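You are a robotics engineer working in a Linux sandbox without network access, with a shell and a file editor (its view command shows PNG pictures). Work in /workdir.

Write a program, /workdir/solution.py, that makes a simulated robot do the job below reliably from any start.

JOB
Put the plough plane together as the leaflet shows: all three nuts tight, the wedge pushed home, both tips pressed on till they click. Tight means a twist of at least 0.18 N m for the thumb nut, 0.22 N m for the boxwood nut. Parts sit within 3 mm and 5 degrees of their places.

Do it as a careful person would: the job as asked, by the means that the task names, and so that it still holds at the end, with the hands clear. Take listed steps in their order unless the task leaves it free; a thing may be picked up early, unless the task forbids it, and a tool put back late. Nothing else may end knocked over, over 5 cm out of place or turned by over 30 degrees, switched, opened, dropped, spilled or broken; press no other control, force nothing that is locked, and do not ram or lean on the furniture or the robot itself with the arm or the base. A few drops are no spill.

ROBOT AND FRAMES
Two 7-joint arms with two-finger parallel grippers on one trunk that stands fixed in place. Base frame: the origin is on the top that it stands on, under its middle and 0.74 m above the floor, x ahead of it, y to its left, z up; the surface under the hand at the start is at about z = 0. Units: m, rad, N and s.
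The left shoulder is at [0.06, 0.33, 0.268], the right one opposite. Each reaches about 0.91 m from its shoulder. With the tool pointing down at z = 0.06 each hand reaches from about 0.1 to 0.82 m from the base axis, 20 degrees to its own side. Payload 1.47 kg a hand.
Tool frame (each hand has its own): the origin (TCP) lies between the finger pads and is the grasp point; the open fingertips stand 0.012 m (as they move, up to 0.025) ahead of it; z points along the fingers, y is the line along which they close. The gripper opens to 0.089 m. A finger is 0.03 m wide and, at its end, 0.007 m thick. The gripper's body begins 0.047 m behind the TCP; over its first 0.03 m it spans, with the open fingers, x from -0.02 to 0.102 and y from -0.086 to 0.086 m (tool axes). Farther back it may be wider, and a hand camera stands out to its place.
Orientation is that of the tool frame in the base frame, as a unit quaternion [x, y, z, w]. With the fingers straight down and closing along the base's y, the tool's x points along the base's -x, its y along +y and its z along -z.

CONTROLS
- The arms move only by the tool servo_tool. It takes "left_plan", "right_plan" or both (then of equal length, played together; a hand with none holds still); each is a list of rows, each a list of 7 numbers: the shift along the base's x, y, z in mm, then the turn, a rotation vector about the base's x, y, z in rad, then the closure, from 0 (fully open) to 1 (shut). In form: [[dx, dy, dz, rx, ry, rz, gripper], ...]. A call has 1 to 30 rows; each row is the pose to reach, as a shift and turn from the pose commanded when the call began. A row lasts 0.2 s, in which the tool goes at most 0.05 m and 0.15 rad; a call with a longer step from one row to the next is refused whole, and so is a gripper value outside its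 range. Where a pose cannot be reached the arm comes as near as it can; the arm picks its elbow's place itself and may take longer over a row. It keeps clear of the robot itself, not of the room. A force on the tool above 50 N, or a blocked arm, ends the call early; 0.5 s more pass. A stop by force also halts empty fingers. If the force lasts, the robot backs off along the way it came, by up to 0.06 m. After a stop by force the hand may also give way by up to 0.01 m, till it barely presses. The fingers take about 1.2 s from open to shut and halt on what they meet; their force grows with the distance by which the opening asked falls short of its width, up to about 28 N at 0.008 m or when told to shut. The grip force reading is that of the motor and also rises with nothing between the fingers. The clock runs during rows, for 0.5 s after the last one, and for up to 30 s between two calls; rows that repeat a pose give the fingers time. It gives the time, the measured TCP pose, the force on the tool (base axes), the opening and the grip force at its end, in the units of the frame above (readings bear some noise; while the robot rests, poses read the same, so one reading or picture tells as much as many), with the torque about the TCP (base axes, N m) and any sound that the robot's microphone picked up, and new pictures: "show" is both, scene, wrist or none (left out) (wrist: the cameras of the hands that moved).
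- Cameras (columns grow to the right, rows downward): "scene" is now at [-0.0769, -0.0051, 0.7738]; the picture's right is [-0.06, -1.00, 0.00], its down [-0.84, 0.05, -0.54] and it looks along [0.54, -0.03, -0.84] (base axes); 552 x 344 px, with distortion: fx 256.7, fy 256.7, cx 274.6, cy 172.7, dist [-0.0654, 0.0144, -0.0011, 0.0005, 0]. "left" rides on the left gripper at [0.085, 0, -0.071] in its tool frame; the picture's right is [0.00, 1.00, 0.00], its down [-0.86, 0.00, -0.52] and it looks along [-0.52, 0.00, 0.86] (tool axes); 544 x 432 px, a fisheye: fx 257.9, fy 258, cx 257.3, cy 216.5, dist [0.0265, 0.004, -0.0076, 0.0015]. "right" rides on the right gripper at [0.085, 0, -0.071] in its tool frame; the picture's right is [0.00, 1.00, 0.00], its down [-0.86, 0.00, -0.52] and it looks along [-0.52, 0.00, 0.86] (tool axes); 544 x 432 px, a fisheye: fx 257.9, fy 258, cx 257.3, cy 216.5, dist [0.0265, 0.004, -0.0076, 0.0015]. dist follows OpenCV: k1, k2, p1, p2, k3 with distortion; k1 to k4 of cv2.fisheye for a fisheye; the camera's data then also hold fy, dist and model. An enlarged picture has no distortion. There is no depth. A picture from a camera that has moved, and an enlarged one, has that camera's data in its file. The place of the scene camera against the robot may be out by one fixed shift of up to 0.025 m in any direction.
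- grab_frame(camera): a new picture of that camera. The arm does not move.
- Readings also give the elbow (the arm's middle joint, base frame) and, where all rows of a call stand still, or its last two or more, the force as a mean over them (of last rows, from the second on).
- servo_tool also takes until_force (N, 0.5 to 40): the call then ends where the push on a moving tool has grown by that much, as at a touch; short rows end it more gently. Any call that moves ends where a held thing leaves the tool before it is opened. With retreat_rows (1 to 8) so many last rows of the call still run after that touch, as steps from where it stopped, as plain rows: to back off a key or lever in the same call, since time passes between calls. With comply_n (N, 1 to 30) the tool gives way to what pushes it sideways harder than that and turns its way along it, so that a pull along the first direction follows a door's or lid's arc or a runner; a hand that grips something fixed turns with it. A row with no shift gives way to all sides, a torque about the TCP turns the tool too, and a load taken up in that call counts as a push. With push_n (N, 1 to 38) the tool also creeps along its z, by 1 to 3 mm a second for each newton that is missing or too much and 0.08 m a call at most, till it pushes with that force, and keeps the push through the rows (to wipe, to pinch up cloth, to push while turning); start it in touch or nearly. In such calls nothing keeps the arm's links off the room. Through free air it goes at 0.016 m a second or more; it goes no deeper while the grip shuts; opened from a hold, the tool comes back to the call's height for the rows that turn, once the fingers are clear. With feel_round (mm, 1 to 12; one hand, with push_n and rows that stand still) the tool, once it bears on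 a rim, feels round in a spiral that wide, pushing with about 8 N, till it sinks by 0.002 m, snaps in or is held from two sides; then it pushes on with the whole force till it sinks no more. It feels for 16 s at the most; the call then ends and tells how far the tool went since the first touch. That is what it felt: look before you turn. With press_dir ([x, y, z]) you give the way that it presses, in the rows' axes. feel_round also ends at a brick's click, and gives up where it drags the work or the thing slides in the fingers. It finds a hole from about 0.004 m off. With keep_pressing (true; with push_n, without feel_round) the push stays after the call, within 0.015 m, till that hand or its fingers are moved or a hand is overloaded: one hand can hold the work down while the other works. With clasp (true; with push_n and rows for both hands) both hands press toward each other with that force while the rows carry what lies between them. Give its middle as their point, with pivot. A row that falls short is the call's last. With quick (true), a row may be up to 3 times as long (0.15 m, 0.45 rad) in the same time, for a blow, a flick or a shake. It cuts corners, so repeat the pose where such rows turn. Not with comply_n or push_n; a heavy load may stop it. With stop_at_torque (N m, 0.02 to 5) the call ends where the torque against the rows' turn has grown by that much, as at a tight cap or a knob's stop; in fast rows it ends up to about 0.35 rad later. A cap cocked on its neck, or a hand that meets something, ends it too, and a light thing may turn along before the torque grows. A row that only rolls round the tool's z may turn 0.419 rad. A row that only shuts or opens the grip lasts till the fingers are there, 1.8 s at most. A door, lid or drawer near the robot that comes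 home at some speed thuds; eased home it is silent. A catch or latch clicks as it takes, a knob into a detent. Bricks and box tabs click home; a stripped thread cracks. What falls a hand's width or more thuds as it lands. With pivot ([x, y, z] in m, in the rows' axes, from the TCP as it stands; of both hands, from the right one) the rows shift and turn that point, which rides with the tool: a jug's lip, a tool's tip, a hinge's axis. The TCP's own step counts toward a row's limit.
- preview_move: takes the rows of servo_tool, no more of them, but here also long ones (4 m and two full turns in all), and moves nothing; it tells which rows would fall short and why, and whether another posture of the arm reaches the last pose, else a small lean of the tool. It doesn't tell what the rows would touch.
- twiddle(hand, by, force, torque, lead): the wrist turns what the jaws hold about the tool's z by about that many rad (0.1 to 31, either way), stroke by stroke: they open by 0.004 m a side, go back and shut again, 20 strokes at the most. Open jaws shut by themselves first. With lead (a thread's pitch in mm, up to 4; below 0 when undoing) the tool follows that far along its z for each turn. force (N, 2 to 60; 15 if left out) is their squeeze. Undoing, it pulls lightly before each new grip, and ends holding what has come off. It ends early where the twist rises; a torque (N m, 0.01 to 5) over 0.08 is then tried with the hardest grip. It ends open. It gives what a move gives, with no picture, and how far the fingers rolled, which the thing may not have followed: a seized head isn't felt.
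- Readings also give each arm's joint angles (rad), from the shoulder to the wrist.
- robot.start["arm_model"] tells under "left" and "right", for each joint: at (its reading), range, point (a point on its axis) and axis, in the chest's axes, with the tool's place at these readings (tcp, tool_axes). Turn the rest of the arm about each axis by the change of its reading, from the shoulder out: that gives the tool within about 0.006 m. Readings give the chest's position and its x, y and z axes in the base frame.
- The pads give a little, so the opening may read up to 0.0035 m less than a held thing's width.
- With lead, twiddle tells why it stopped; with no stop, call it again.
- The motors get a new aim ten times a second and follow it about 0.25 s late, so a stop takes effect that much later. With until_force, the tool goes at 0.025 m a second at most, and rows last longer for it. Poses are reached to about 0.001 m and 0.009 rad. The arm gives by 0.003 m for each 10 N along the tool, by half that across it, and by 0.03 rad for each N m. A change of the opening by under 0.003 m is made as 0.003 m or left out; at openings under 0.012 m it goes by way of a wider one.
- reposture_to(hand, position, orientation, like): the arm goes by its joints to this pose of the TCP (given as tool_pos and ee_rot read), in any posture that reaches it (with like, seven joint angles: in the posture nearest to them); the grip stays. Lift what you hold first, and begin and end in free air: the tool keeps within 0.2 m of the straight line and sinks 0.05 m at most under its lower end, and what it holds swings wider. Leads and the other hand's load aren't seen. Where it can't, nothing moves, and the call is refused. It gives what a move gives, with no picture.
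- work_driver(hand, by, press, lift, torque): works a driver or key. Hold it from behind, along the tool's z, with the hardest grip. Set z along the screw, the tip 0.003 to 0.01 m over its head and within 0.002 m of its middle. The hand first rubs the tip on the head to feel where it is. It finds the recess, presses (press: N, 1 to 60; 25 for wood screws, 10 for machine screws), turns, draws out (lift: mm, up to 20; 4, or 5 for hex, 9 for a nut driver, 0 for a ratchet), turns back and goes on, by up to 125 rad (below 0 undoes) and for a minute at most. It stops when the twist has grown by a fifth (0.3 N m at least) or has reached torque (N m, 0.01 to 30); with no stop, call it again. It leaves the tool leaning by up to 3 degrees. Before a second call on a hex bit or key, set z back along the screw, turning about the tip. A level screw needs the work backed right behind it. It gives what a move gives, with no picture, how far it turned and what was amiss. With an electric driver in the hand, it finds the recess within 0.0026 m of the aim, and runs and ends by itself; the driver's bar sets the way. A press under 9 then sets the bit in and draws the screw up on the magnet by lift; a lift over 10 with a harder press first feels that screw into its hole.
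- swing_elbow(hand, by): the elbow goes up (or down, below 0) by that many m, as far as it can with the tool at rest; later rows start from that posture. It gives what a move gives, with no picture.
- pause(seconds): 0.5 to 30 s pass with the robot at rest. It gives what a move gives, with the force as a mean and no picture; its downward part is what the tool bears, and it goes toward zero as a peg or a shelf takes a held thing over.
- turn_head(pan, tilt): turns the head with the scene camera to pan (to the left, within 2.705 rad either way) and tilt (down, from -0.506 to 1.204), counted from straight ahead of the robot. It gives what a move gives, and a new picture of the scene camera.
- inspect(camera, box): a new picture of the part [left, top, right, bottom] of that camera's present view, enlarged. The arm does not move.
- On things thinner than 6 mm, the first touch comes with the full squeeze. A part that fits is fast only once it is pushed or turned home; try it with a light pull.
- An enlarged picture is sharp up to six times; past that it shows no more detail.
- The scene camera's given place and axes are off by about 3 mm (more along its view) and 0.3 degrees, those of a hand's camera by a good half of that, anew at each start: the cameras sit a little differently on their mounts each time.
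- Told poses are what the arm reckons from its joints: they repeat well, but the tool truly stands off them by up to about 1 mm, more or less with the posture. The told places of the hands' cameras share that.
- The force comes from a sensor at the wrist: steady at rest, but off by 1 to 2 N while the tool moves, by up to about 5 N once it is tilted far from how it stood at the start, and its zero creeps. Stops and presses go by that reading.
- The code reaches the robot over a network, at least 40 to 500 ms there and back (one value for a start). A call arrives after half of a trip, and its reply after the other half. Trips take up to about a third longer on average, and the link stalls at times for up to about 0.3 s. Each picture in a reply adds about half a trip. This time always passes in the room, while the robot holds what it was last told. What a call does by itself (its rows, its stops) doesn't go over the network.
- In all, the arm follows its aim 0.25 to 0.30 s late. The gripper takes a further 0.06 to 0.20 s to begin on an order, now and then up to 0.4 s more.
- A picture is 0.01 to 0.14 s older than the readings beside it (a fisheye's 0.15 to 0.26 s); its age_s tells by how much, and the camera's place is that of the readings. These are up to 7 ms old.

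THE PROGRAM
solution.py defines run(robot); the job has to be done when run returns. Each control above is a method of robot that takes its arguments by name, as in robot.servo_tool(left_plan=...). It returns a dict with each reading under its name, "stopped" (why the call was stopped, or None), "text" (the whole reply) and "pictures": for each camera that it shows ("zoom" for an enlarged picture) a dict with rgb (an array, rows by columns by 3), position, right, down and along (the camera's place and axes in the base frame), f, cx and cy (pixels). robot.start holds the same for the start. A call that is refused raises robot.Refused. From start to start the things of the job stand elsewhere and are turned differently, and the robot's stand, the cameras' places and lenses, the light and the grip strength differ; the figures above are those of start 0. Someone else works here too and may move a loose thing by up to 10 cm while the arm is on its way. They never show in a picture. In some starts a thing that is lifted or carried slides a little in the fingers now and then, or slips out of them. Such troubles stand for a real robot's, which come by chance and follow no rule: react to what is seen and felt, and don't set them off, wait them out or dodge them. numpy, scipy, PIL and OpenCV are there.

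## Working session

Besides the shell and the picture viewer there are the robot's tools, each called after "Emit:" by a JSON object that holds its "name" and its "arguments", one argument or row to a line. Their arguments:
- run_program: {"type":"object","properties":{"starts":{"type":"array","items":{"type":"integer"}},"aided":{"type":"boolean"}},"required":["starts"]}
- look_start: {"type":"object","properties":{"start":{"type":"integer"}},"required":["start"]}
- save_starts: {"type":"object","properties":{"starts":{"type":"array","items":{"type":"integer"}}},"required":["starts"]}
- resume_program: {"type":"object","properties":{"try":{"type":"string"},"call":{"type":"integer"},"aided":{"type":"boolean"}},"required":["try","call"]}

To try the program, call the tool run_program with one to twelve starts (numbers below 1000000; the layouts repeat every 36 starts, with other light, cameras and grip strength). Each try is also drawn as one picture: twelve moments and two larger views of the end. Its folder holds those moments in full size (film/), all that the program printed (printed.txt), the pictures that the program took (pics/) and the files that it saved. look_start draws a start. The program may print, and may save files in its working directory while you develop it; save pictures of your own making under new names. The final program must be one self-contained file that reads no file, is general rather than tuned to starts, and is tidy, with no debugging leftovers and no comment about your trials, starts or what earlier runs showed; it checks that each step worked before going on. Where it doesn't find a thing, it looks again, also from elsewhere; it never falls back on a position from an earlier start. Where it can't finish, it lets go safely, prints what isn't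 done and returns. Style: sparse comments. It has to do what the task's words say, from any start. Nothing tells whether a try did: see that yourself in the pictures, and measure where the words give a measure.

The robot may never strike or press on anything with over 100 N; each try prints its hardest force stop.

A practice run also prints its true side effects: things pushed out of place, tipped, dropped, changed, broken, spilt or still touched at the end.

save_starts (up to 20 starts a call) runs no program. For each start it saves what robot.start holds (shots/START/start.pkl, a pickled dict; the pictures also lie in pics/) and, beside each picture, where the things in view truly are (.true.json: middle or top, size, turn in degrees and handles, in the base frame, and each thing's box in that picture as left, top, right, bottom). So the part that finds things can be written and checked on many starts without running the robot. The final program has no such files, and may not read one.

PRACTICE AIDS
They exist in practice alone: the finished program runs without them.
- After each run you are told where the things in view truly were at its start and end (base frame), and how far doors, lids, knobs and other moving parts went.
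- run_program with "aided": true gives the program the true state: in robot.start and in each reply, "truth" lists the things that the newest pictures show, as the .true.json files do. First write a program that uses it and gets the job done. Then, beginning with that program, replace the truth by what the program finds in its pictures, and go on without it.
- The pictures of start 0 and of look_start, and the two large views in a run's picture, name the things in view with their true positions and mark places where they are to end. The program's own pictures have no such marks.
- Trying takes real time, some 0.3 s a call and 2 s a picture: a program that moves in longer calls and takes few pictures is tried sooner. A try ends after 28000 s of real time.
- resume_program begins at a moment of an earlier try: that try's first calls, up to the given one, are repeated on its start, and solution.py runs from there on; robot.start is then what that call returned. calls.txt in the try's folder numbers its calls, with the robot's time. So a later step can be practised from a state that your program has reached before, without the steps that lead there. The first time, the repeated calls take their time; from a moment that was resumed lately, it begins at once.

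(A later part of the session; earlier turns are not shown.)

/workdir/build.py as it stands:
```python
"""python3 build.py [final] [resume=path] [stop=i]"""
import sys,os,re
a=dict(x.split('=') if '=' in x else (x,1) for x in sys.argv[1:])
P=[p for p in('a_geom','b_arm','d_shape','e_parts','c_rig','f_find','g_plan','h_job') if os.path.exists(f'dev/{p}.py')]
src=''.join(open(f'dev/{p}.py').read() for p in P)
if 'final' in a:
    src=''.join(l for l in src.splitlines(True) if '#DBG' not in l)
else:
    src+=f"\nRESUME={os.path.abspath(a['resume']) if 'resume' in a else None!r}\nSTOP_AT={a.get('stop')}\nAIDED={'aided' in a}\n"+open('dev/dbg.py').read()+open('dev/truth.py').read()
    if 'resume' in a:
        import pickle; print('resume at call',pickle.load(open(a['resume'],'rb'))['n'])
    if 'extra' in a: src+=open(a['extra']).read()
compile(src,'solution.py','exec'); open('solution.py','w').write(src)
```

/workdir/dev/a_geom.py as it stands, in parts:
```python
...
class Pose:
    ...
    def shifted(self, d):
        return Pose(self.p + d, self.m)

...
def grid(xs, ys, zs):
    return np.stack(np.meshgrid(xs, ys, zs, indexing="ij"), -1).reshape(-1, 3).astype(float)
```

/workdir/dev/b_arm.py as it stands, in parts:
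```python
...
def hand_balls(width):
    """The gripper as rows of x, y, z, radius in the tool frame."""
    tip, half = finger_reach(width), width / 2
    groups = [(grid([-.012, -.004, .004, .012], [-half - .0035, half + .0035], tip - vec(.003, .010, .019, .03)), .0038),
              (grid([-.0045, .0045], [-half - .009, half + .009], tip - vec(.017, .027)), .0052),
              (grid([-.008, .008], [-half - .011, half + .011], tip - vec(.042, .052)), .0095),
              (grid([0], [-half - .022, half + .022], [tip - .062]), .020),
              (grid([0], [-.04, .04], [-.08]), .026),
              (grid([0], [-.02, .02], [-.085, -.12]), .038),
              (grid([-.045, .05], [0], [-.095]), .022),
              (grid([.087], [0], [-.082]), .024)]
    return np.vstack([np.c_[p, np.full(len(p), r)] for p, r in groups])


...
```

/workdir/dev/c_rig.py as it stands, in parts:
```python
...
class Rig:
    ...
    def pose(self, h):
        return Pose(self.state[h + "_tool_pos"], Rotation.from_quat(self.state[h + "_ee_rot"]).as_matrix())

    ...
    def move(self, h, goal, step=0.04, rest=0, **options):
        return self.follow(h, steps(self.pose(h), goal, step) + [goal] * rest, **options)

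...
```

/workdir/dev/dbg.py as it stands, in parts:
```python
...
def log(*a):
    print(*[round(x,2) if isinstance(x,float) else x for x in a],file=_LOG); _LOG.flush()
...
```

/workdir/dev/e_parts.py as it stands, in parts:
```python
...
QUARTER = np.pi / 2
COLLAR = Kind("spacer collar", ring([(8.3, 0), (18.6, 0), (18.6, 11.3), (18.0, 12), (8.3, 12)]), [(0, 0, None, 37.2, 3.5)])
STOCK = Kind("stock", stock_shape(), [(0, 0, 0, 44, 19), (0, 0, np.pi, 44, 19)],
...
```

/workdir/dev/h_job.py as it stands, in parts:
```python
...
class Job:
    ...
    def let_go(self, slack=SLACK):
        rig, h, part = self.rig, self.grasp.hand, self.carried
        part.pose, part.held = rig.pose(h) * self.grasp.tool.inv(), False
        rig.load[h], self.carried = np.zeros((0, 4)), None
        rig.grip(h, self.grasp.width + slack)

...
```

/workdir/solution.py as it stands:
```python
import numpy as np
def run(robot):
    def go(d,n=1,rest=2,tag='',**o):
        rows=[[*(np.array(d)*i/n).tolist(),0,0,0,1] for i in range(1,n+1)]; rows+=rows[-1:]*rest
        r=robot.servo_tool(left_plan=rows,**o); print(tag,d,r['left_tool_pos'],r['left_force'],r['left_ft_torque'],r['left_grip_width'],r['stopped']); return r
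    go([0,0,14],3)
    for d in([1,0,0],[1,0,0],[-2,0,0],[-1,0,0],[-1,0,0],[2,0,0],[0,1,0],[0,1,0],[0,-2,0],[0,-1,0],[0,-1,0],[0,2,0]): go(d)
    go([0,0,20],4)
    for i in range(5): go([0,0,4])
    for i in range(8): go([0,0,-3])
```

```bash
cd /workdir && cat dev/g_plan.py dev/h_job.py dev/dbg.py dev/truth.py dev/lib.py dev/mock.py dev/mock_patch.py
```

```text
# ---------------------------------------------------------------- choosing grips

SLACK = 0.008
ROUND = np.arange(24) * np.pi / 12
STANCES = [(lean, 0) for lean in (0, .15, .3, .5, .7, .9, 1.1, -.25, -.5)] + [(0, edge) for edge in (.006, -.006, .011, -.011)]


class Grasp:
    """A hand and its pose in the frame of the part that it takes."""

    def __init__(self, hand, grip, yaw, lean, edge=0.0):
        point, _, self.width, low = grip
        m = pointing(yaw, lean)
        self.hand, self.grip, self.lean, self.askew = hand, grip, lean, abs(lean) + 50 * abs(edge)
        edge -= 0.015 * np.clip(lean / 0.8, -1, 1)
        height = low + (0.015 - abs(edge)) * abs(np.sin(lean))
        self.tool = Pose(point + UP * height - m @ [edge, 0, finger_reach(self.width)], m)


def backed(pose, by=0.045):
    """The pose from which a hand comes down to this one."""
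    return pose.shifted(unit(UP - pose.m[:, 2]) * by)


def rate(rig, h, poses, width, skip=None):
    """How awkward each pose is for this hand; infinite where it cannot go."""
    cost = np.full(len(poses), np.inf)
    p, m = np.array([x.p for x in poses]), np.array([x.m for x in poses])
    spare = np.minimum(*(rig.hand_clearance(h, p + unit(UP - m[:, :, 2]) * d, m, width, skip) for d in (0, 0.015)))
    for swivel in (0.0, 0.45, -0.45, 0.9):
        todo = np.flatnonzero((spare > 0) & (cost > 0.6 * abs(swivel) + 0.5))
        if len(todo):
            q, sound = rig.arms[h].postures([poses[i] for i in todo], swivel)
            todo, q = todo[sound], q[sound]
        if len(todo):
            room = rig.clearance(h, q, width, other=False)
            price = (0.12 * q[:, 6] ** 2 + 0.6 * abs(swivel) + 20 * np.maximum(0, 0.04 - room)
                     + 2 * np.maximum(0, 0.9 - q[:, 3]) + np.where(room < 0.014, np.inf, 0))
            cost[todo] = np.minimum(cost[todo], price)
    return cost + 300 * np.maximum(0, 0.005 - spare)


def grasps(rig, part, grips, stances, hands=HANDS):
    """The workable grasps on a part, each with its cost."""
    out = []
    for h in hands:
        walled = 0.4 * (rig.room.fence.inv()(rig.arms[h].shoulder)[1] > 0.15)
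        for rank, grip in enumerate(grips):
            options = [Grasp(h, grip, yaw, *stance) for yaw in (ROUND if grip[1] is None else [grip[1]]) for stance in stances]
            costs = rate(rig, h, [part.pose * g.tool for g in options], grip[2] + SLACK, part)
            out += [(cost + walled + 0.15 * rank + 1.5 * g.askew, g) for cost, g in zip(costs, options) if cost < np.inf]
    return sorted(out, key=lambda pair: pair[0])


# ---------------------------------------------------------------- the job

WEDGE_WAY = level(np.radians(130.4))


class Seat:
    """Where a part belongs in the fence's frame, and from where it gets there."""

    def __init__(self, kind, place, top, how, yaw=0.0, way=UP, on_stock=False):
        self.kind, self.pose, self.how, self.way, self.on_stock = kind, flat(place, yaw), how, way, on_stock
        self.depth = top - self.pose.p @ way
        self.part = None


class Job:
    def __init__(self, robot):
        self.rig = Rig(robot)
        self.room = self.rig.room
        self.parked = set()
        self.calibrated = set()
        self.grasp = self.carried = None
        arms = (-ARM_X, ARM_X)
        wedge = vec(-0.0085, 0.020, STOCK_SEAT + 0.0095) - 0.047 * WEDGE_WAY
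        self.seats = [*(Seat(COLLAR, [x, 0, COLLAR_SEAT], ARM_TOP, self.slide_on) for x in arms),
                      Seat(STOCK, [0, -0.002, STOCK_SEAT], ARM_TOP, self.slide_on),
                      Seat(STOP, [0, -0.004, STOCK_TOP - 0.003], STOCK_TOP + 0.010, self.slide_on, on_stock=True),
                      Seat(THUMB, [0, -0.004, STOCK_TOP + 0.0027], STOCK_TOP + 0.010, self.screw_on, on_stock=True),
                      *(Seat(WASHER, [x, 0, STOCK_TOP], ARM_TOP, self.slide_on) for x in arms),
                      *(Seat(NUT, [x, 0, STOCK_TOP + 0.004], ARM_TOP, self.screw_on) for x in arms),
                      Seat(WEDGE, wedge, 0.062 - wedge @ WEDGE_WAY, self.push_in, heading(-WEDGE_WAY), -WEDGE_WAY, True),
                      *(Seat(TIP, [x, 0, TIP_SEAT], ARM_TOP, self.press_on) for x in arms)]

    # ------------------------------------------------------------ hands

    def park(self, h):
        if h in self.parked:
            return
        rig, arm = self.rig, self.rig.arms[h]
        bearings = arm.side * vec(0.6, 0.3, 0, 0.9, -0.25, 1.3, 1.7)
        spots = [Pose(arm.shoulder + reach * level(b) + 0.09 * UP, pointing(b)) for reach in (0.36, 0.3) for b in bearings]
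        costs = rate(rig, h, spots, OPEN) + 0.08 * np.arange(len(spots))
        self.go(h, [(spots[i], ()) for i in np.argsort(costs) if costs[i] < np.inf])
        self.parked.add(h)

    def go(self, h, options):
        """Travel to the first goal to which there is a clear way, and tell which it was."""
        for i, (goal, then) in enumerate(options[:8]):
            legs = self.rig.plan(h, goal, then)
            if legs:
                self.rig.travel(h, goal, then, legs)
                return i
        dump(self, 'noway', h=h, options=[((g.p, g.m), [(x.p, x.m) for x in then]) for g, then in options])  #DBG
        raise Failed(f"the {h} arm has no clear way")

    def use(self, h):
        self.park(opposite(h))
        self.parked.discard(h)

    def calibrate(self, h):
        """Find how the hand's camera truly sits, from where it sees the open fingertips."""
        rig = self.rig
        if h in self.calibrated:
            return
        rig.grip(h, OPEN)
        rig.lens_error[h] = np.zeros(3)
        views = [rig.zoom(h, rig.pose(h)([0, y, 0.003]), 0.06) for y in (-0.047, 0.047)]
        tool = rig.pose(h)
        for view in views:
            view.blockers = []
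        seen, support = fit(views, fingertip_shape(rig.width(h)), tool, 0.006, rise=0.002, axes=tool.m @ CAMERA.m)
        log('calib', h, -tool.inv()(seen.p) / MM, support)  #DBG
        if support > 0.8:
            rig.lens_error[h] = -tool.inv()(seen.p)
            self.calibrated.add(h)

    # ------------------------------------------------------------ taking a part

    def around(self, part=None):
        """The shapes that may hide something."""
        things = [(p.kind.shape, p.pose) for p in self.room.parts if p is not part]
        return things + [(FENCE, self.room.fence), (RACK, self.room.rack)]

    def close_look(self, h, part, reach=0.008):
        kind = part.kind
        view = self.rig.zoom(h, part.middle, 2 * kind.radius + 2 * reach + 0.016)
        others = [t for t in self.around(part) if norm(t[1].p - part.middle) < 0.18]
        pose, support = fit([view], kind.shape, part.pose, reach, 0 if kind.round else 0.12, others=others)
        log('look', kind.name, (pose.p - part.pose.p) / MM, np.degrees(wrap(pose.yaw - part.pose.yaw)), support)  #DBG
        overlay(view, 'look', [(kind.shape, pose, others)])  #DBG
        if support < 0.4:
            raise Failed(f"the {kind.name} is not where it was")
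        part.pose = pose

    def seatings(self, grasp, seat):
        """The tool's poses with the part on its seat, least awkward first, and their costs."""
        yaws = ROUND if seat.kind.round else [0]
        poses = [self.room.fence * seat.pose * flat([0, 0, 0], yaw) * grasp.tool for yaw in yaws]
        raised = [x.shifted(self.room.fence.m @ seat.way * 0.012) for x in poses]
        costs = rate(self.rig, grasp.hand, raised, grasp.width + SLACK)
        return [(costs[i], poses[i]) for i in np.argsort(costs) if costs[i] < np.inf]

    def direct_grasps(self, part, seat):
        """Grasps from which the part can go straight to its seat."""
        stances = STANCES[:1] if seat.how == self.screw_on else [s for s in STANCES if abs(s[0]) <= 0.3]
        out, known = [], {}
        for cost, g in grasps(self.rig, part, part.kind.grips, stances)[:40]:
            key = g.hand, id(g.grip), g.lean, g.askew
            if key not in known:
                known[key] = min([c for c, _ in self.seatings(g, seat)], default=np.inf)
            out.append((cost + known[key] + 0.15 * (g.hand in self.parked), g))
        return [pair for pair in sorted(out, key=lambda pair: pair[0]) if pair[0] < np.inf]

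    def take(self, part, options):
        rig, h = self.rig, options[0].hand
        options = [g for g in options if g.hand == h]
        self.use(h)
        grasp = options[self.go(h, [(backed(part.pose * g.tool), [part.pose * g.tool]) for g in options])]
        self.calibrate(h)
        if abs(rig.width(h) - grasp.width - SLACK) > 0.002:
            rig.grip(h, grasp.width + SLACK)
        self.close_look(h, part)
        goal = part.pose * grasp.tool
        reply = rig.follow(h, steps(rig.pose(h), backed(goal, 0.03)) + steps(backed(goal, 0.03), goal, 0.006), until_force=6)
        if reply["stopped"]:
            raise Failed(f"the fingers met something beside the {part.kind.name}")
        rig.grip(h, 0)
        if not self.holds(grasp):
            raise Failed(f"the fingers did not catch the {part.kind.name}")
        self.hold(part, grasp)

    def holds(self, grasp):
        return grasp.width * 0.6 - 0.003 < self.rig.width(grasp.hand) < grasp.width + 0.003

    def hold(self, part, grasp):
        self.carried, self.grasp, part.held = part, grasp, True
        balls = part.kind.balls()
        self.rig.load[grasp.hand] = np.c_[grasp.tool.inv()(balls[:, :3]), balls[:, 3]]

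    def let_go(self, slack=SLACK):
        rig, h, part = self.rig, self.grasp.hand, self.carried
        part.pose, part.held = rig.pose(h) * self.grasp.tool.inv(), False
        rig.load[h], self.carried = np.zeros((0, 4)), None
        rig.grip(h, self.grasp.width + slack)

    def fetch(self, part, seat):
        """Move a part that lies awkwardly to a free spot from which it can be taken well."""
        kind, rig = part.kind, self.rig
        options = [g for _, g in grasps(rig, part, kind.grips + kind.rough, STANCES)]
        if not options:
            raise Failed(f"no hand can get at the {kind.name}")
        origin = part.pose
        self.take(part, options)
        h, grasp = self.grasp.hand, self.grasp
        spots = self.room.fence(grid(np.arange(-.3, .31, .03), np.arange(-.24, .16, .03), [0]))
        spots = spots[(self.room.near_things(spots + 0.005 * UP, table=False) > kind.radius + 0.03)
                      & (self.room.far_things(spots + 0.01 * UP) > kind.radius + 0.06)]
        spots = spots[np.argsort(norm(spots - origin.p) + 1.5 * np.abs(norm(spots - rig.arms[h].shoulder) - 0.56))]
        for spot in spots[:12]:
            places = [flat(spot, origin.yaw + turn) for turn in (0, .5, -.5, 1, -1, 1.5, -1.5)]
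            costs = rate(rig, h, [x * grasp.tool for x in places], grasp.width + SLACK) + 0.05 * np.arange(len(places))
            for i in np.argsort(costs)[:3]:
                if costs[i] < 2 and min([c for c, _ in self.direct_grasps(Part(kind, places[i]), seat)], default=9) < 1.2:
                    goal = places[i] * grasp.tool
                    if rig.plan(h, goal.shifted(0.02 * UP), [goal]):
                        rig.travel(h, goal.shifted(0.02 * UP), [goal])
                        rig.move(h, goal.shifted(0.0005 * UP), 0.003, until_force=4)
                        self.let_go()
                        part.pose = places[i]
                        rig.move(h, backed(goal))
                        return
        raise Failed(f"there is no free spot for the {kind.name}")

    # ------------------------------------------------------------ putting it on

    def bring(self, seat):
        """Carry the part in front of its seat, and return the tool's pose for the seat as the camera finds it."""
        rig, h, part = self.rig, self.grasp.hand, self.carried
        way = self.room.fence.m @ seat.way
        hover = way * (seat.depth + 0.024)
        self.go(h, [(x.shifted(hover), [x]) for _, x in self.seatings(self.grasp, seat)])
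        part.pose = rig.pose(h) * self.grasp.tool.inv()
        entry = self.room.fence(seat.pose.p) + way * seat.depth
        view = rig.zoom(h, (entry + part.middle) / 2, min(0.17, 2 * part.kind.radius + 0.055))
        tool = rig.pose(h)
        held, support = fit([view], part.kind.shape, tool * self.grasp.tool.inv(), 0.004, 0 if part.kind.round else 0.05, rise=0.0003)
        free, _ = fit([view], part.kind.shape, held, 0.001, rise=0.003, rock=0.03)  #DBG
        log('held', tool.m.T @ (held.p - (tool * self.grasp.tool.inv()).p) / MM, np.degrees(wrap(held.yaw - part.pose.yaw)), support,  #DBG
            'free', tool.m.T @ (free.p - held.p) / MM, np.degrees(tool.m.T @ rotvec(free.m @ held.m.T)))  #DBG
        part.pose = held
        self.grasp.tool = held.inv() * tool
        others = self.around()
        if seat.on_stock:
            stock = self.seats[2].part
            others = self.around(stock)
            base, sure = fit([view], STOCK.shape, stock.pose, 0.002, 0.01, others=others)
            place, shape = base * self.seats[2].pose.inv() * seat.pose, STOCK.shape
        else:
            x = seat.pose.p[0] or ARM_X * np.sign(self.room.fence.m[:, 0] @ tool.m[:, 0])
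            others = others[:-2]
            base, sure = fit([view], POST_SHAPE, self.room.fence * Pose([x, 0, 0]), 0.004, others=others)
            place, shape = base * Pose([-x, 0, 0]) * seat.pose, POST_SHAPE
        log('target', (place.p - self.room.fence(seat.pose.p)) / MM, sure)  #DBG
        overlay(view, 'bring', [(part.kind.shape, held), (shape, base, others)])  #DBG
        if part.kind.round:
            place = flat(place.p, held.yaw)
        return place * self.grasp.tool

    def slide_on(self, seat):
        rig, h = self.rig, self.grasp.hand
        goal = self.bring(seat)
        lifts = np.arange(0, 0.02, 0.0005)
        spare = rig.hand_clearance(h, goal.p + lifts[:, None] * UP, np.tile(goal.m, (len(lifts), 1, 1)), self.grasp.width + SLACK)
        lift = lifts[np.argmax(spare > 0.001)]
        log('lift', lift)  #DBG
        top = goal.shifted(UP * (seat.depth + 0.008))
        rig.follow(h, steps(rig.pose(h), top, 0.01) + steps(top, goal.shifted(UP * (lift - 0.002)), 0.003), until_force=6)
        log('short by', (rig.pose(h).p - goal.p) / MM)  #DBG
        self.let_go()
        rig.move(h, top)

    def screw_on(self, seat):
        raise Failed("screw")

    def push_in(self, seat):
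        raise Failed("push")

    def press_on(self, seat):
        raise Failed("press")

    def fit_part(self, seat):
        part = min((p for p in self.room.parts if p.kind is seat.kind and not p.fitted), key=lambda p: norm(p.pose.p - self.room.fence.p))
        options = self.direct_grasps(part, seat)
        log('== fit', seat.kind.name, part.pose.p, [(round(c, 2), g.hand, g.lean) for c, g in options[:2]])  #DBG
        if not options or options[0][0] > 2.5:
            self.fetch(part, seat)
            options = self.direct_grasps(part, seat)
        self.take(part, [g for _, g in options])
        seat.how(seat)
        part.pose, part.fitted, seat.part = self.room.fence * seat.pose, True, part
        self.close_look(self.grasp.hand, part, 0.003)

    def run(self):
        from_truth(self.room, self.rig.state["truth"])  #DBG
        for i, seat in enumerate(self.seats):
            if checkpoint(self, i):  #DBG
                continue  #DBG
            self.fit_part(seat)


def run(robot):
    Job(robot).run()

import pickle as _pk, time as _tm, os as _os, json as _js
from PIL import Image as _Im
np.set_printoptions(precision=2, suppress=True, linewidth=200, floatmode='fixed')
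_LOG=open('log.txt','w')
_N=[0]; _T0=_tm.time()
def log(*a):
    print(*[round(x,2) if isinstance(x,float) else x for x in a],file=_LOG); _LOG.flush()
_SKIP=('left_','right_','chest','head pan','time_s','left joints allow','right joints allow')
def debug_call(rig,name,args,reply):
    _N[0]+=1
    if name=='inspect': return
    h=args.get('hand') or args.get('camera') or ('left' if 'left_plan' in args else 'right')
    a={k:(len(v) if k.endswith('plan') else np.round(v,3).tolist() if isinstance(v,list) else v) for k,v in args.items() if k not in('hand','orientation','position')}
    extra=[l for l in reply['text'].split('\n') if not l.startswith(_SKIP)]
    s=''
    if h in HANDS and h+'_tool_pos' in reply:
        s=f"p{reply[h+'_tool_pos']} F{reply[h+'_force']} T{reply[h+'_ft_torque']} w{reply[h+'_grip_width']} g{reply[h+'_finger_force']}"
    log(f"  #{_N[0]} t{reply.get('time_s')} r{_tm.time()-_T0:.0f} {name[:5]} {' '.join(f'{k}={v}' for k,v in a.items())} {s}".replace(', ',','),*extra)
def keep(name,obj):
    _pk.dump(obj,open(name+'.pkl','wb'))
def show(name,rgb):
    _Im.fromarray(rgb).save(name+'.png')
def debug_picture(rig,camera,picture):
    d=dict(picture); d['camera']=camera
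    if camera in HANDS:
        x=rig.pose(camera); d['tool']=(x.p,x.m,rig.width(camera)); d['lens_error']=rig.lens_error[camera]
    r=rig.room; d['parts']=[(p.kind.name,p.pose.p,p.pose.m,p.held,p.fitted) for p in r.parts]
    d['room']=[None if x is None else (x.p,x.m) for x in (r.fence,r.rack,r.leaflet)]
    d['rgb']=cv2.imencode('.png',d['rgb'])[1]
    keep(f'v{_N[0]:03d}',d)
def overlay(v,name,items):
    im=v.rgb.copy()
    for sh,po,*rest in items:
        o=Outline(v,sh,po,0.001,*rest)
        if len(o.uv)==0: continue
        for p,s in zip(o.uv,o.support()): cv2.circle(im,tuple(np.int32(p*16)),14,(0,255,0) if s else (255,0,0),-1,cv2.LINE_AA,4)
    _Im.fromarray(im).save(f'o{_N[0]:03d}_{name}.jpg',quality=90)
_RES=[None]
def checkpoint(job,i):
    rig,room=job.rig,job.room; K={k.name:k for k in (COLLAR,STOCK,STOP,THUMB,WASHER,NUT,WEDGE,TIP)}
    if RESUME and _RES[0] is None:
        d=_pk.load(open(RESUME,'rb')); _RES[0]=d['i']; _N[0]=d['n']
        room.parts=[]
        for n,p,m,f in d['parts']: room.parts.append(Part(K[n],Pose(p,m))); room.parts[-1].fitted=f
        room.fence,room.rack,room.leaflet=[Pose(*x) for x in d['room']]
        for s,k in zip(job.seats,d['seats']): s.part=None if k is None else room.parts[k]
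        job.parked,job.calibrated,rig.lens_error,rig.closure=d['misc']
    if _RES[0] is not None and i<_RES[0]: return True
    keep(f'ck{i}',dict(i=i,n=_N[0],parts=[(p.kind.name,p.pose.p,p.pose.m,p.fitted) for p in room.parts],room=[(x.p,x.m) for x in (room.fence,room.rack,room.leaflet)],
        seats=[None if s.part is None else room.parts.index(s.part) for s in job.seats],misc=(job.parked,job.calibrated,rig.lens_error,rig.closure)))
    log('checkpoint',i,'after call',_N[0])
    if STOP_AT is not None and i>=STOP_AT: return True
    return False
def dump(job,name,**more):
    rig,r=job.rig,job.room
    keep(f'{name}{_N[0]}',dict(state={k:v for k,v in rig.state.items() if k!='pictures'},parts=[(p.kind.name,p.pose.p,p.pose.m,p.held,p.fitted) for p in r.parts],
        room=[None if x is None else (x.p,x.m) for x in (r.fence,r.rack,r.leaflet)],load=rig.load,**more))
def from_truth(room,things):
    names={'spacer collar':COLLAR,'plough stock':STOCK,'depth stop':STOP,'thumb nut':THUMB,'brass washer':WASHER,'boxwood nut':NUT,'wedge':WEDGE,'arm tip':TIP}
    for t in things:
        yaw=np.radians(t['yaw']); c=vec(*t['centre'])
        if t['name']=='plough fence':
            room.fence=flat([c[0],c[1],0],yaw)*Pose([0,-0.021,0]); room.rack=room.fence*Pose([0.195,-0.07,0])
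        elif t['name']=='leaflet': room.leaflet=flat([c[0],c[1],0],yaw)*Pose([0,-0.0965,0])
        elif t['name'] in names:
            k=names[t['name']]; p=flat(c,yaw+np.pi*(k is WEDGE))*Pose(-k.middle)
            if p.p[2]<0.002: p.p[2]=0
            room.parts.append(Part(k,p))
import sys,pickle,time,glob,json; sys.path.insert(0,'/workdir')
for f in PIECES if 'PIECES' in globals() else ('a_geom','b_arm','d_shape','e_parts'): exec(''.join(l for l in open(f'/workdir/dev/{f}.py') if '#DBG' not in l))
from mont import mont
np.set_printoptions(precision=2,suppress=True,linewidth=200)
def draw(v,items,scale=1):
    im=v.rgb.copy() if scale==1 else cv2.resize(v.rgb,None,fx=scale,fy=scale,interpolation=cv2.INTER_CUBIC)
    for sh,po,*rest in items:
        o=Outline(v,sh,po,0.001,*rest)
        if len(o.uv)==0: continue
        for p,s in zip(o.uv,o.support()): cv2.circle(im,tuple(np.int32(((p+.5)*scale-.5)*16)),14,(0,255,0) if s else (255,0,0),-1,cv2.LINE_AA,4)
    return im
def start(s): return pickle.load(open(f'/workdir/shots/{s}/start.pkl','rb'))
def tool(st,h): return Pose(st[h+'_tool_pos'],Rotation.from_quat(st[h+'_ee_rot']).as_matrix())
"""Kinematic dry run of the planner on saved layouts: python3 dev/mock.py starts..."""
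PIECES=('a_geom','b_arm','d_shape','e_parts','c_rig','g_plan','h_job')
exec(open('/workdir/dev/lib.py').read())
exec(open('/workdir/dev/truth.py').read())
from tab import things
import traceback
VERB='-v' in sys.argv
class Mock:
    class Refused(Exception): pass
    def __init__(s,n):
        s.start=start(n); s.st={k:v for k,v in s.start.items() if k!='pictures'}; s.t=0; s.n=0; s.worst=(1,None)
    def set(s,h,q):
        p,m=s.job.rig.arms[h].forward(q); s.st[h+'_joint angles']=np.array(q).ravel(); s.st[h+'_tool_pos']=p[0]; s.st[h+'_ee_rot']=Rotation.from_matrix(m[0]).as_quat()
    def reply(s,**k): s.n+=1; return {**s.st,'stopped':None,'text':'',**k}
    def servo_tool(s,left_plan=None,right_plan=None,**o):
        for h,plan in(('left',left_plan),('right',right_plan)):
            if plan is None: continue
            assert 1<=len(plan)<=30
            T=tool(s.st,h); q=np.array(s.st[h+'_joint angles']); last=np.zeros(7); Q=[]
            for r in plan:
                r=np.array(r); assert norm(r[:3]-last[:3])<=50.01 and norm(rotvec(rot(r[3:6])@rot(last[3:6]).T))<=(0.42 if norm(r[:3]-last[:3])<.5 else 0.1501),(r,last)
                s.t+=max(.2,norm(r[:3]-last[:3])/25 if 'until_force' in o else 0); last=r
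                q,miss=s.job.rig.arms[h].solve(q,T.p+r[:3]*MM,(rot(r[3:6])@T.m)[None]); Q.append(q[0])
                if miss[0]>.002 or not ((q>s.job.rig.arms[h].low)&(q<s.job.rig.arms[h].high)).all(): print('   SHORT',h,miss,q)
            c=s.job.rig.clearance(h,np.array(Q)).min()
            if c<s.worst[0] and s.n>3: s.worst=(round(c,3),s.step)
            s.set(h,q); w=OPEN*(1-r[6])
            if r[6]>.99:
                f=sys._getframe(); 
                while f and not isinstance(f.f_locals.get('grasp'),Grasp): f=f.f_back
                w=s.job.grasp.width if s.job.carried else f.f_locals['grasp'].width if f else 0
            s.t+=.9+abs(w-s.st[h+'_grip_width'])*13; s.st[h+'_grip_width']=w
            if VERB: print('   servo',h,len(plan),s.st[h+'_tool_pos'],q[0],round(c,3))
        return s.reply()
    def reposture_to(s,hand,position,orientation,like):
        s.t+=4; s.set(hand,np.array(like)); s.jumps=getattr(s,'jumps',0)+1
        if VERB: print('   reposture',hand,np.array(like))
        return s.reply()
class V: blockers=[]
def zoom(rig,*a): rig.robot.t+=.7; return V()
Rig.zoom=zoom
def fit(views,shape,pose,*a,**k): return pose,1.0
exec(open('/workdir/dev/mock_patch.py').read())
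for n in [int(x) for x in sys.argv[1:] if x[0]!='-']:
    m=Mock(n); job=m.job=Job(m); from_truth(job.room,things(n)); t=time.time(); notes=[]
    for h in HANDS: m.set(h,m.st[h+'_joint angles'])
    f0=job.fetch
    job.fetch=lambda part,seat:(notes.append('F'),f0(part,seat))
    for seat in job.seats:
        m.step=seat.kind.name
        if not [p for p in job.room.parts if p.kind is seat.kind and not p.fitted]: continue
        if VERB: print(seat.kind.name)
        try: job.fit_part(seat); notes.append(job.grasp.hand[0]+(f'{job.grasp.lean}' if job.grasp.lean else '')+' ')
        except Failed as e:
            notes.append(f'FAIL {seat.kind.name}: {e} @{[f.name for f in traceback.extract_tb(e.__traceback__)][1:]}'); break
    print(n,f't{m.t:.0f} n{m.n} j{getattr(m,"jumps",0)} cpu{time.time()-t:.0f}',m.worst,''.join(notes),flush=True)
def _simple(self,seat):
    goal=self.bring(seat); self.rig.move(self.grasp.hand,goal); self.let_go(); self.rig.move(self.grasp.hand,goal.shifted(UP*.04))
Job.screw_on=lambda self,seat:_simple(self,seat)
Job.push_in=lambda self,seat:_simple(self,seat)
Job.press_on=lambda self,seat:_simple(self,seat)
def why(rig,h,goal,then):
    arm,here,q0=rig.arms[h],rig.pose(h),rig.joints(h)
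    print('  here',here.p,q0,'goal',goal.p,'yaw',round(heading(goal.m[:,0]),2),'tilt',round(goal.tilt,2),'now',rig.clearance(h,q0))
    sequel=[x for a,b in zip([goal,*then],then) for x in steps(a,b,0.03)]
    c=lambda q: None if q is None else round(float(rig.clearance(h,q).min()),3)
    for hs in((.05,.05),(.14,.14),(.22,.22)):
        start,end=rig.raised(h,here,hs[0]),rig.raised(h,goal,hs[1]); first=rig.trace(h,q0,steps(here,start)); print('  ',hs,'rise',c(first))
        if first is None: continue
        for sw in(0,.45,-.45,.9):
            q1,ok=arm.postures([end],sw)
            if ok[0]:
                sweep=np.linspace(first[-1],q1[0],60); print('     sw',sw,q1[0],'way',round(rig.way_clearance(h,*arm.forward(sweep)),3),'sweep',c(sweep),'fall',c(rig.trace(h,q1,steps(end,goal)+sequel)))
_go=Job.go
def go(self,h,options):
    try: return _go(self,h,options)
    except Failed:
        print('  options',len(options))
        if options: why(self.rig,h,*options[0])
        raise
Job.go=go
```

View /workdir/start0/pics/000_scene.png

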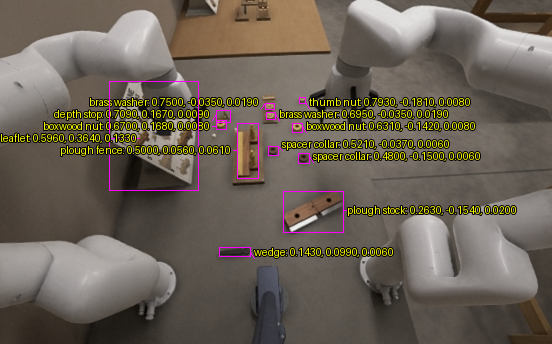

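```bash
cd /workdir && ls runs/005_start1 runs/005_start1/pics runs/013_start19 runs/015_start19 | head -120; cat runs/013_start19/log.txt | cut -c1-260; cat tab.py mont.py
```

```text
runs/005_start1:
b.png
calls.txt
d00.png
d01.png
d02.png
d03.png
d04.png
d05.png
d06.png
d07.png
d08.png
d09.png
d10.png
d11.png
film
film.png
pics
printed.txt
solution.py

runs/005_start1/pics:
000_left.json
000_left.png
000_right.json
000_right.png
000_scene.json
000_scene.png
004_left.json
004_left.png
005_zoom.json
005_zoom.png
006_zoom.json
006_zoom.png
007_zoom.json
007_zoom.png
008_zoom.json
008_zoom.png
009_zoom.json
009_zoom.png
010_zoom.json
010_zoom.png
011_zoom.json
011_zoom.png
012_zoom.json
012_zoom.png
013_zoom.json
013_zoom.png
014_zoom.json
014_zoom.png
016_zoom.json
016_zoom.png
017_zoom.json
017_zoom.png

runs/013_start19:
calls.txt
ck0.pkl
film
film.png
log.txt
o008_look.jpg
o012_bring.jpg
o016_look.jpg
pics
printed.txt
solution.py
v005.pkl
v006.pkl
v008.pkl
v012.pkl
v016.pkl

runs/015_start19:
calls.txt
film
film.png
printed.txt
solution.py
checkpoint 0 after call 0
== fit spacer collar [0.45 0.10 0.00] [(np.float64(0.0), 'left', 0), (np.float64(0.01), 'left', 0)]
  #1 t5.6 r6 servo right_plan=22 p[0.4318,-0.332,0.3456] F[0.1,-0.2,0.4] T[0.03,0.01,0.0] w0.0888 g0.1
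  #2 t7.3 r9 servo right_plan=4 p[0.4203,-0.3298,0.3585] F[-0.3,0.0,-0.2] T[0.01,-0.05,0.0] w0.0888 g0.2
  #3 t12.8 r14 servo left_plan=22 p[0.4484,0.1001,0.073] F[-0.1,0.2,-0.1] T[-0.03,-0.02,0.0] w0.0888 g0.0
  #4 t13.9 r16 servo left_plan=1 p[0.4484,0.1002,0.0731] F[-0.1,0.0,0.1] T[0.0,-0.01,0.0] w0.0888 g0.0
calib left [ 0.66  0.60 -1.70] 0.99
  #7 t17.2 r22 servo left_plan=1 p[0.4484,0.1002,0.073] F[0.0,-0.2,0.2] T[0.04,0.0,0.0] w0.0453 g0.1
look spacer collar [-0.78 -0.28 -0.00] 0.0 0.82
  #9 t20.7 r27 servo left_plan=6 until_force=6 p[0.4471,0.0992,0.0275] F[-0.2,-0.2,-0.1] T[0.03,-0.02,0.0] w0.0453 g0.0
  #10 t22.2 r30 servo left_plan=1 p[0.4471,0.0993,0.0276] F[-0.1,-0.3,0.2] T[0.05,0.0,0.0] w0.038 g22.2
  #11 t25.0 r35 servo left_plan=8 p[0.5601,-0.0345,0.1644] F[0.1,0.1,-0.4] T[-0.01,0.01,0.0] w0.038 g22.4
held [-0.24 -0.14  1.38] 0.0 0.73 free [ 0.10  0.02 -0.08] [-0.14  0.25 -0.00]
target [-0.09 -0.80 -0.00] 0.75
lift 0.0
  #13 t29.6 r43 servo left_plan=30 until_force=6 p[0.5608,-0.0365,0.1241] F[0.5,-0.2,0.4] T[-0.01,-0.01,0.0] w0.038 g21.6 stopped in row 13 (left hand): the force on the tool changed by as much as was asked; the commanded pose now lies on the row's line, as fa
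short by [ 0.75 -0.46 57.07]
  #14 t30.9 r46 servo left_plan=1 p[0.5609,-0.0365,0.1242] F[0.0,-0.2,0.1] T[0.02,-0.01,0.0] w0.0449 g0.0
  #15 t32.2 r47 servo left_plan=1 p[0.5604,-0.0361,0.1507] F[-0.2,-0.2,-0.3] T[0.03,-0.03,0.0] w0.0449 g0.0
look spacer collar [ 1.91 -1.59  0.00] -0.0 0.19
import json,glob,sys,pickle
def things(s):
    out={}
    for c in ('scene','left','right'):
        for t in json.load(open(f'shots/{s}/pics/000_{c}.true.json'))['things']:
            out[(t['name'],tuple(t['centre']))]=t
    return sorted(out.values(),key=lambda t:t['name'])
if __name__=='__main__':
  for s in range(40):
    try: T=things(s)
    except Exception as e: continue
    print('---',s,len(T))
    print('; '.join(f"{t['name']} {t['centre']} y{t['yaw']:.0f}"+(f" t{t['tilt']}" if t['tilt'] else '')+(f" {t['size']}" if t['name'] in ('depth stop','wedge','plough stock','arm tip') else '') for t in T))
import sys
from PIL import Image
def mont(files,out,cols=3,size=None):
    ims=[Image.open(f).convert('RGB') if isinstance(f,str) else Image.fromarray(f) for f in files]
    if size: ims=[i.resize((size,int(size*i.height/i.width)),Image.LANCZOS) for i in ims]
    w=max(i.width for i in ims);h=max(i.height for i in ims)
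    rows=(len(ims)+cols-1)//cols
    M=Image.new('RGB',(w*cols,h*rows))
    for k,i in enumerate(ims): M.paste(i,((k%cols)*w,(k//cols)*h))
    M.save(out)
if __name__=='__main__':
    mont(sys.argv[4:],sys.argv[1],int(sys.argv[2]),int(sys.argv[3]) or None)
```

```bash
cd /workdir && python3 mont.py /tmp/leaf.png 4 400 runs/005_start1/d0[0-9].png runs/005_start1/d1[01].png
```

```text
(no output)
```

View /tmp/leaf.png

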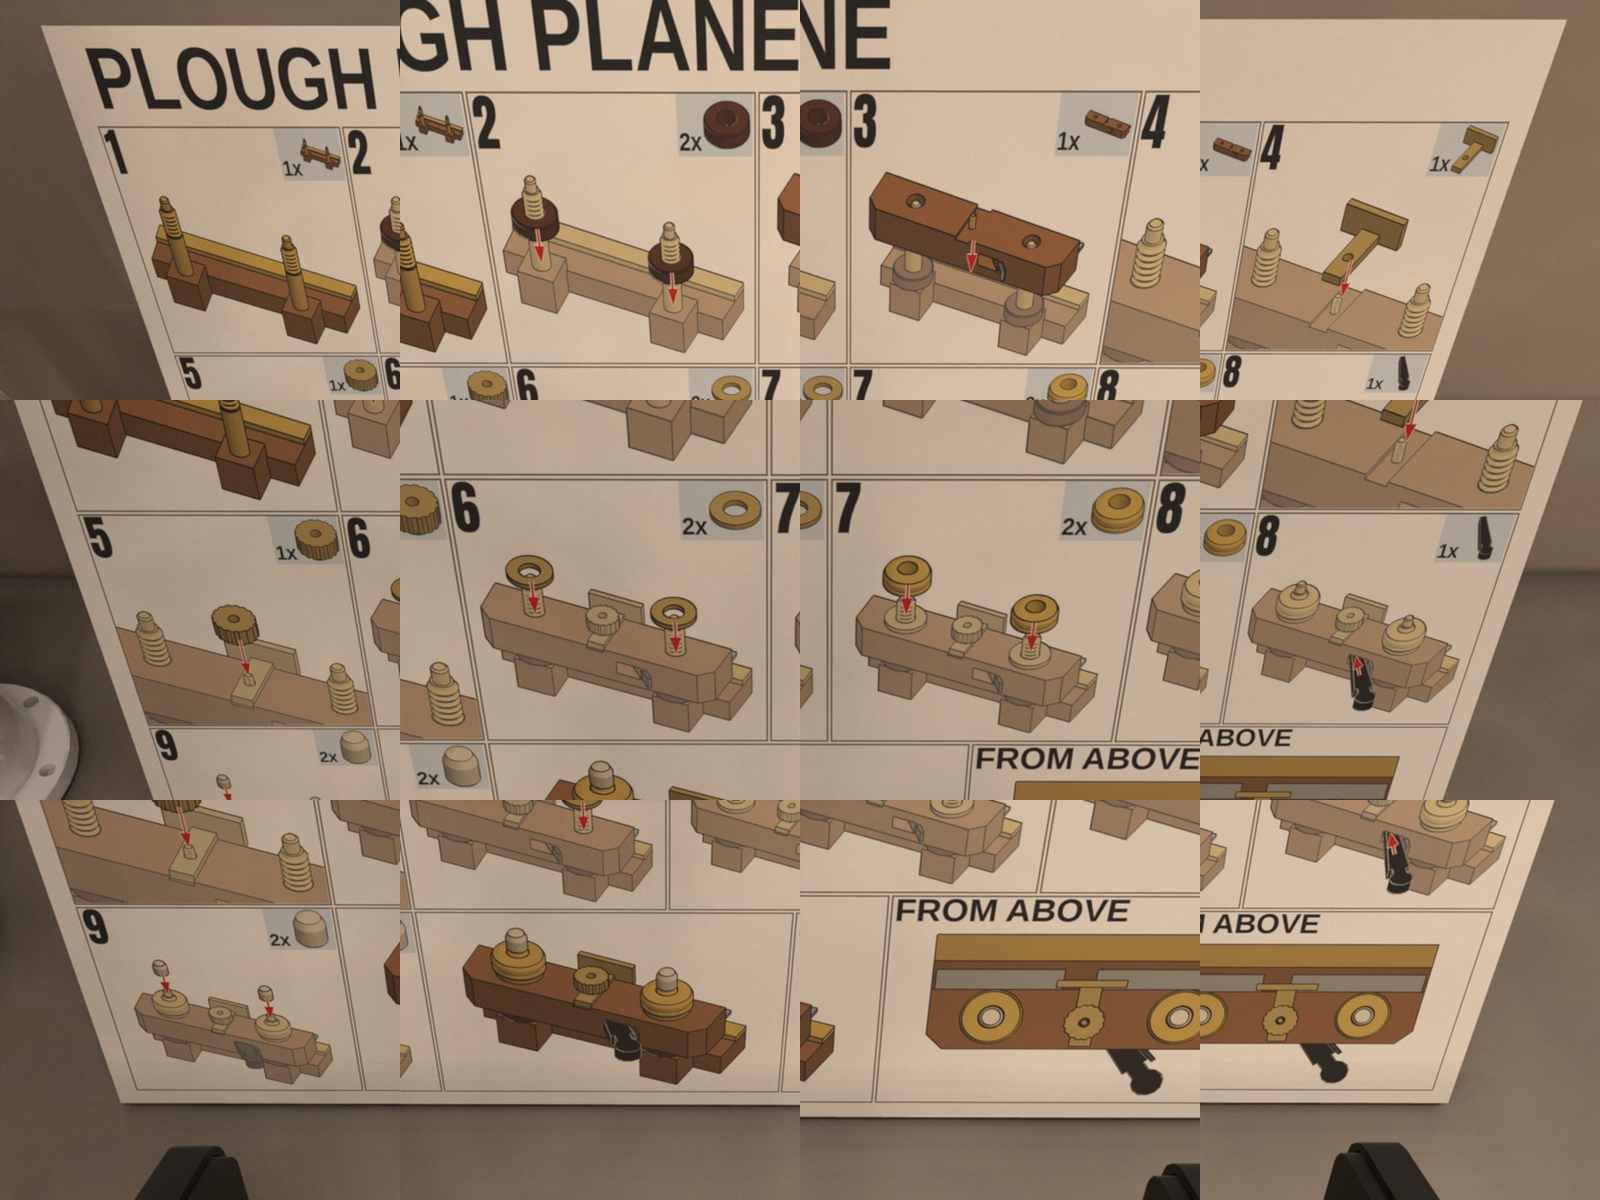

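```bash
cd /workdir && cp /tmp/mp.py dev/mock_patch_clean.py 2>/dev/null; python3 - <<'E'
import re
p='dev/h_job.py'; s=open(p).read()
old=s[s.index("        top = goal.shifted(UP * (seat.depth + 0.008))\n"):s.index("    def screw_on")]
new='''        top, low = goal.shifted(UP * (seat.depth + 0.006)), goal.shifted(UP * (lift - 0.002))
        rig.move(h, top, 0.01)
        for attempt in range(4):
            rig.move(h, low, 0.005, until_force=18)
            short = (rig.pose(h).p - goal.p)[2] - lift
            log('short by', (rig.pose(h).p - goal.p) / MM)  #DBG
            if short < 0.001:
                break
        rig.move(h, rig.pose(h), rest=2)
        self.let_go()
        rig.move(h, top)

'''
s=s.replace(old,new)
open(p,'w').write(s)
p='dev/e_parts.py'; s=open(p).read()
s=s.replace("[(0, 0, None, 37.2, 3.5)]","[(0, 0, None, 37.2, 4.5)]")
open(p,'w').write(s)
p='dev/b_arm.py'; s=open(p).read()
s=s.replace("              (grid([0], [-.04, .04], [-.08]), .026),\n","              (grid([-.012, .012], [-.024, 0, .024], [-.061]), .014),\n              (grid([0], [-.04, .04], [-.08]), .026),\n")
open(p,'w').write(s)
E
python3 build.py stop=4
```

```text
(no output)
```

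Emit:
{"name": "run_program", "arguments": {
  "starts": [19],
  "aided": true
}}

```text
start 19: the program ran to its end; ended at 108 s after 56 calls; force stops 0; side effects: none; picture: runs/016_start19/film.png
truly, at the start (base frame, m): plough stock middle [0.724, 0.016, 0.02], turned 119.0 degrees; wedge middle [0.701, -0.189, 0.006], turned -59.0 degrees; depth stop middle [0.149, 0.118, 0.009], turned 153.0 degrees; spacer collar middle [0.596, -0.186, 0.006], turned -88.0 degrees; brass washer middle [0.305, 0.035, 0.019], turned -180.0 degrees; spacer collar middle [0.448, 0.1, 0.006], turned 91.0 degrees; brass washer middle [0.25, 0.035, 0.019], turned 180.0 degrees; thumb nut middle [0.263, -0.162, 0.008], turned 12.0 degrees; boxwood nut middle [0.363, -0.195, 0.008], turned 126.0 degrees; arm tip middle [0.272, -0.093, 0.009], turned -116.0 degrees; boxwood nut middle [0.377, 0.048, 0.008], turned 18.0 degrees; arm tip middle [0.457, -0.145, 0.009], turned -22.0 degrees; leaflet middle [0.459, -0.373, 0.133], turned 180.0 degrees; plough fence middle [0.5, -0.056, 0.061], turned 180.0 degrees
truly, at the end (base frame, m): plough stock middle [0.501, -0.035, 0.07], turned 180.0 degrees; wedge middle [0.701, -0.189, 0.006], turned -59.0 degrees; depth stop middle [0.501, -0.037, 0.086], turned 180.0 degrees; spacer collar middle [0.441, -0.035, 0.044], turned -90.0 degrees; brass washer middle [0.305, 0.035, 0.019], turned -180.0 degrees; spacer collar middle [0.561, -0.035, 0.044], turned 90.0 degrees; brass washer middle [0.25, 0.035, 0.019], turned 180.0 degrees; thumb nut middle [0.263, -0.162, 0.008], turned 12.0 degrees; boxwood nut middle [0.363, -0.195, 0.008], turned 126.0 degrees; arm tip middle [0.272, -0.093, 0.009],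 turned -116.0 degrees; boxwood nut middle [0.377, 0.048, 0.008], turned 18.0 degrees; arm tip middle [0.457, -0.145, 0.009], turned -22.0 degrees; plough fence middle [0.501, -0.056, 0.061], turned 180.0 degrees; leaflet middle [0.459, -0.373, 0.133], turned 180.0 degrees
```

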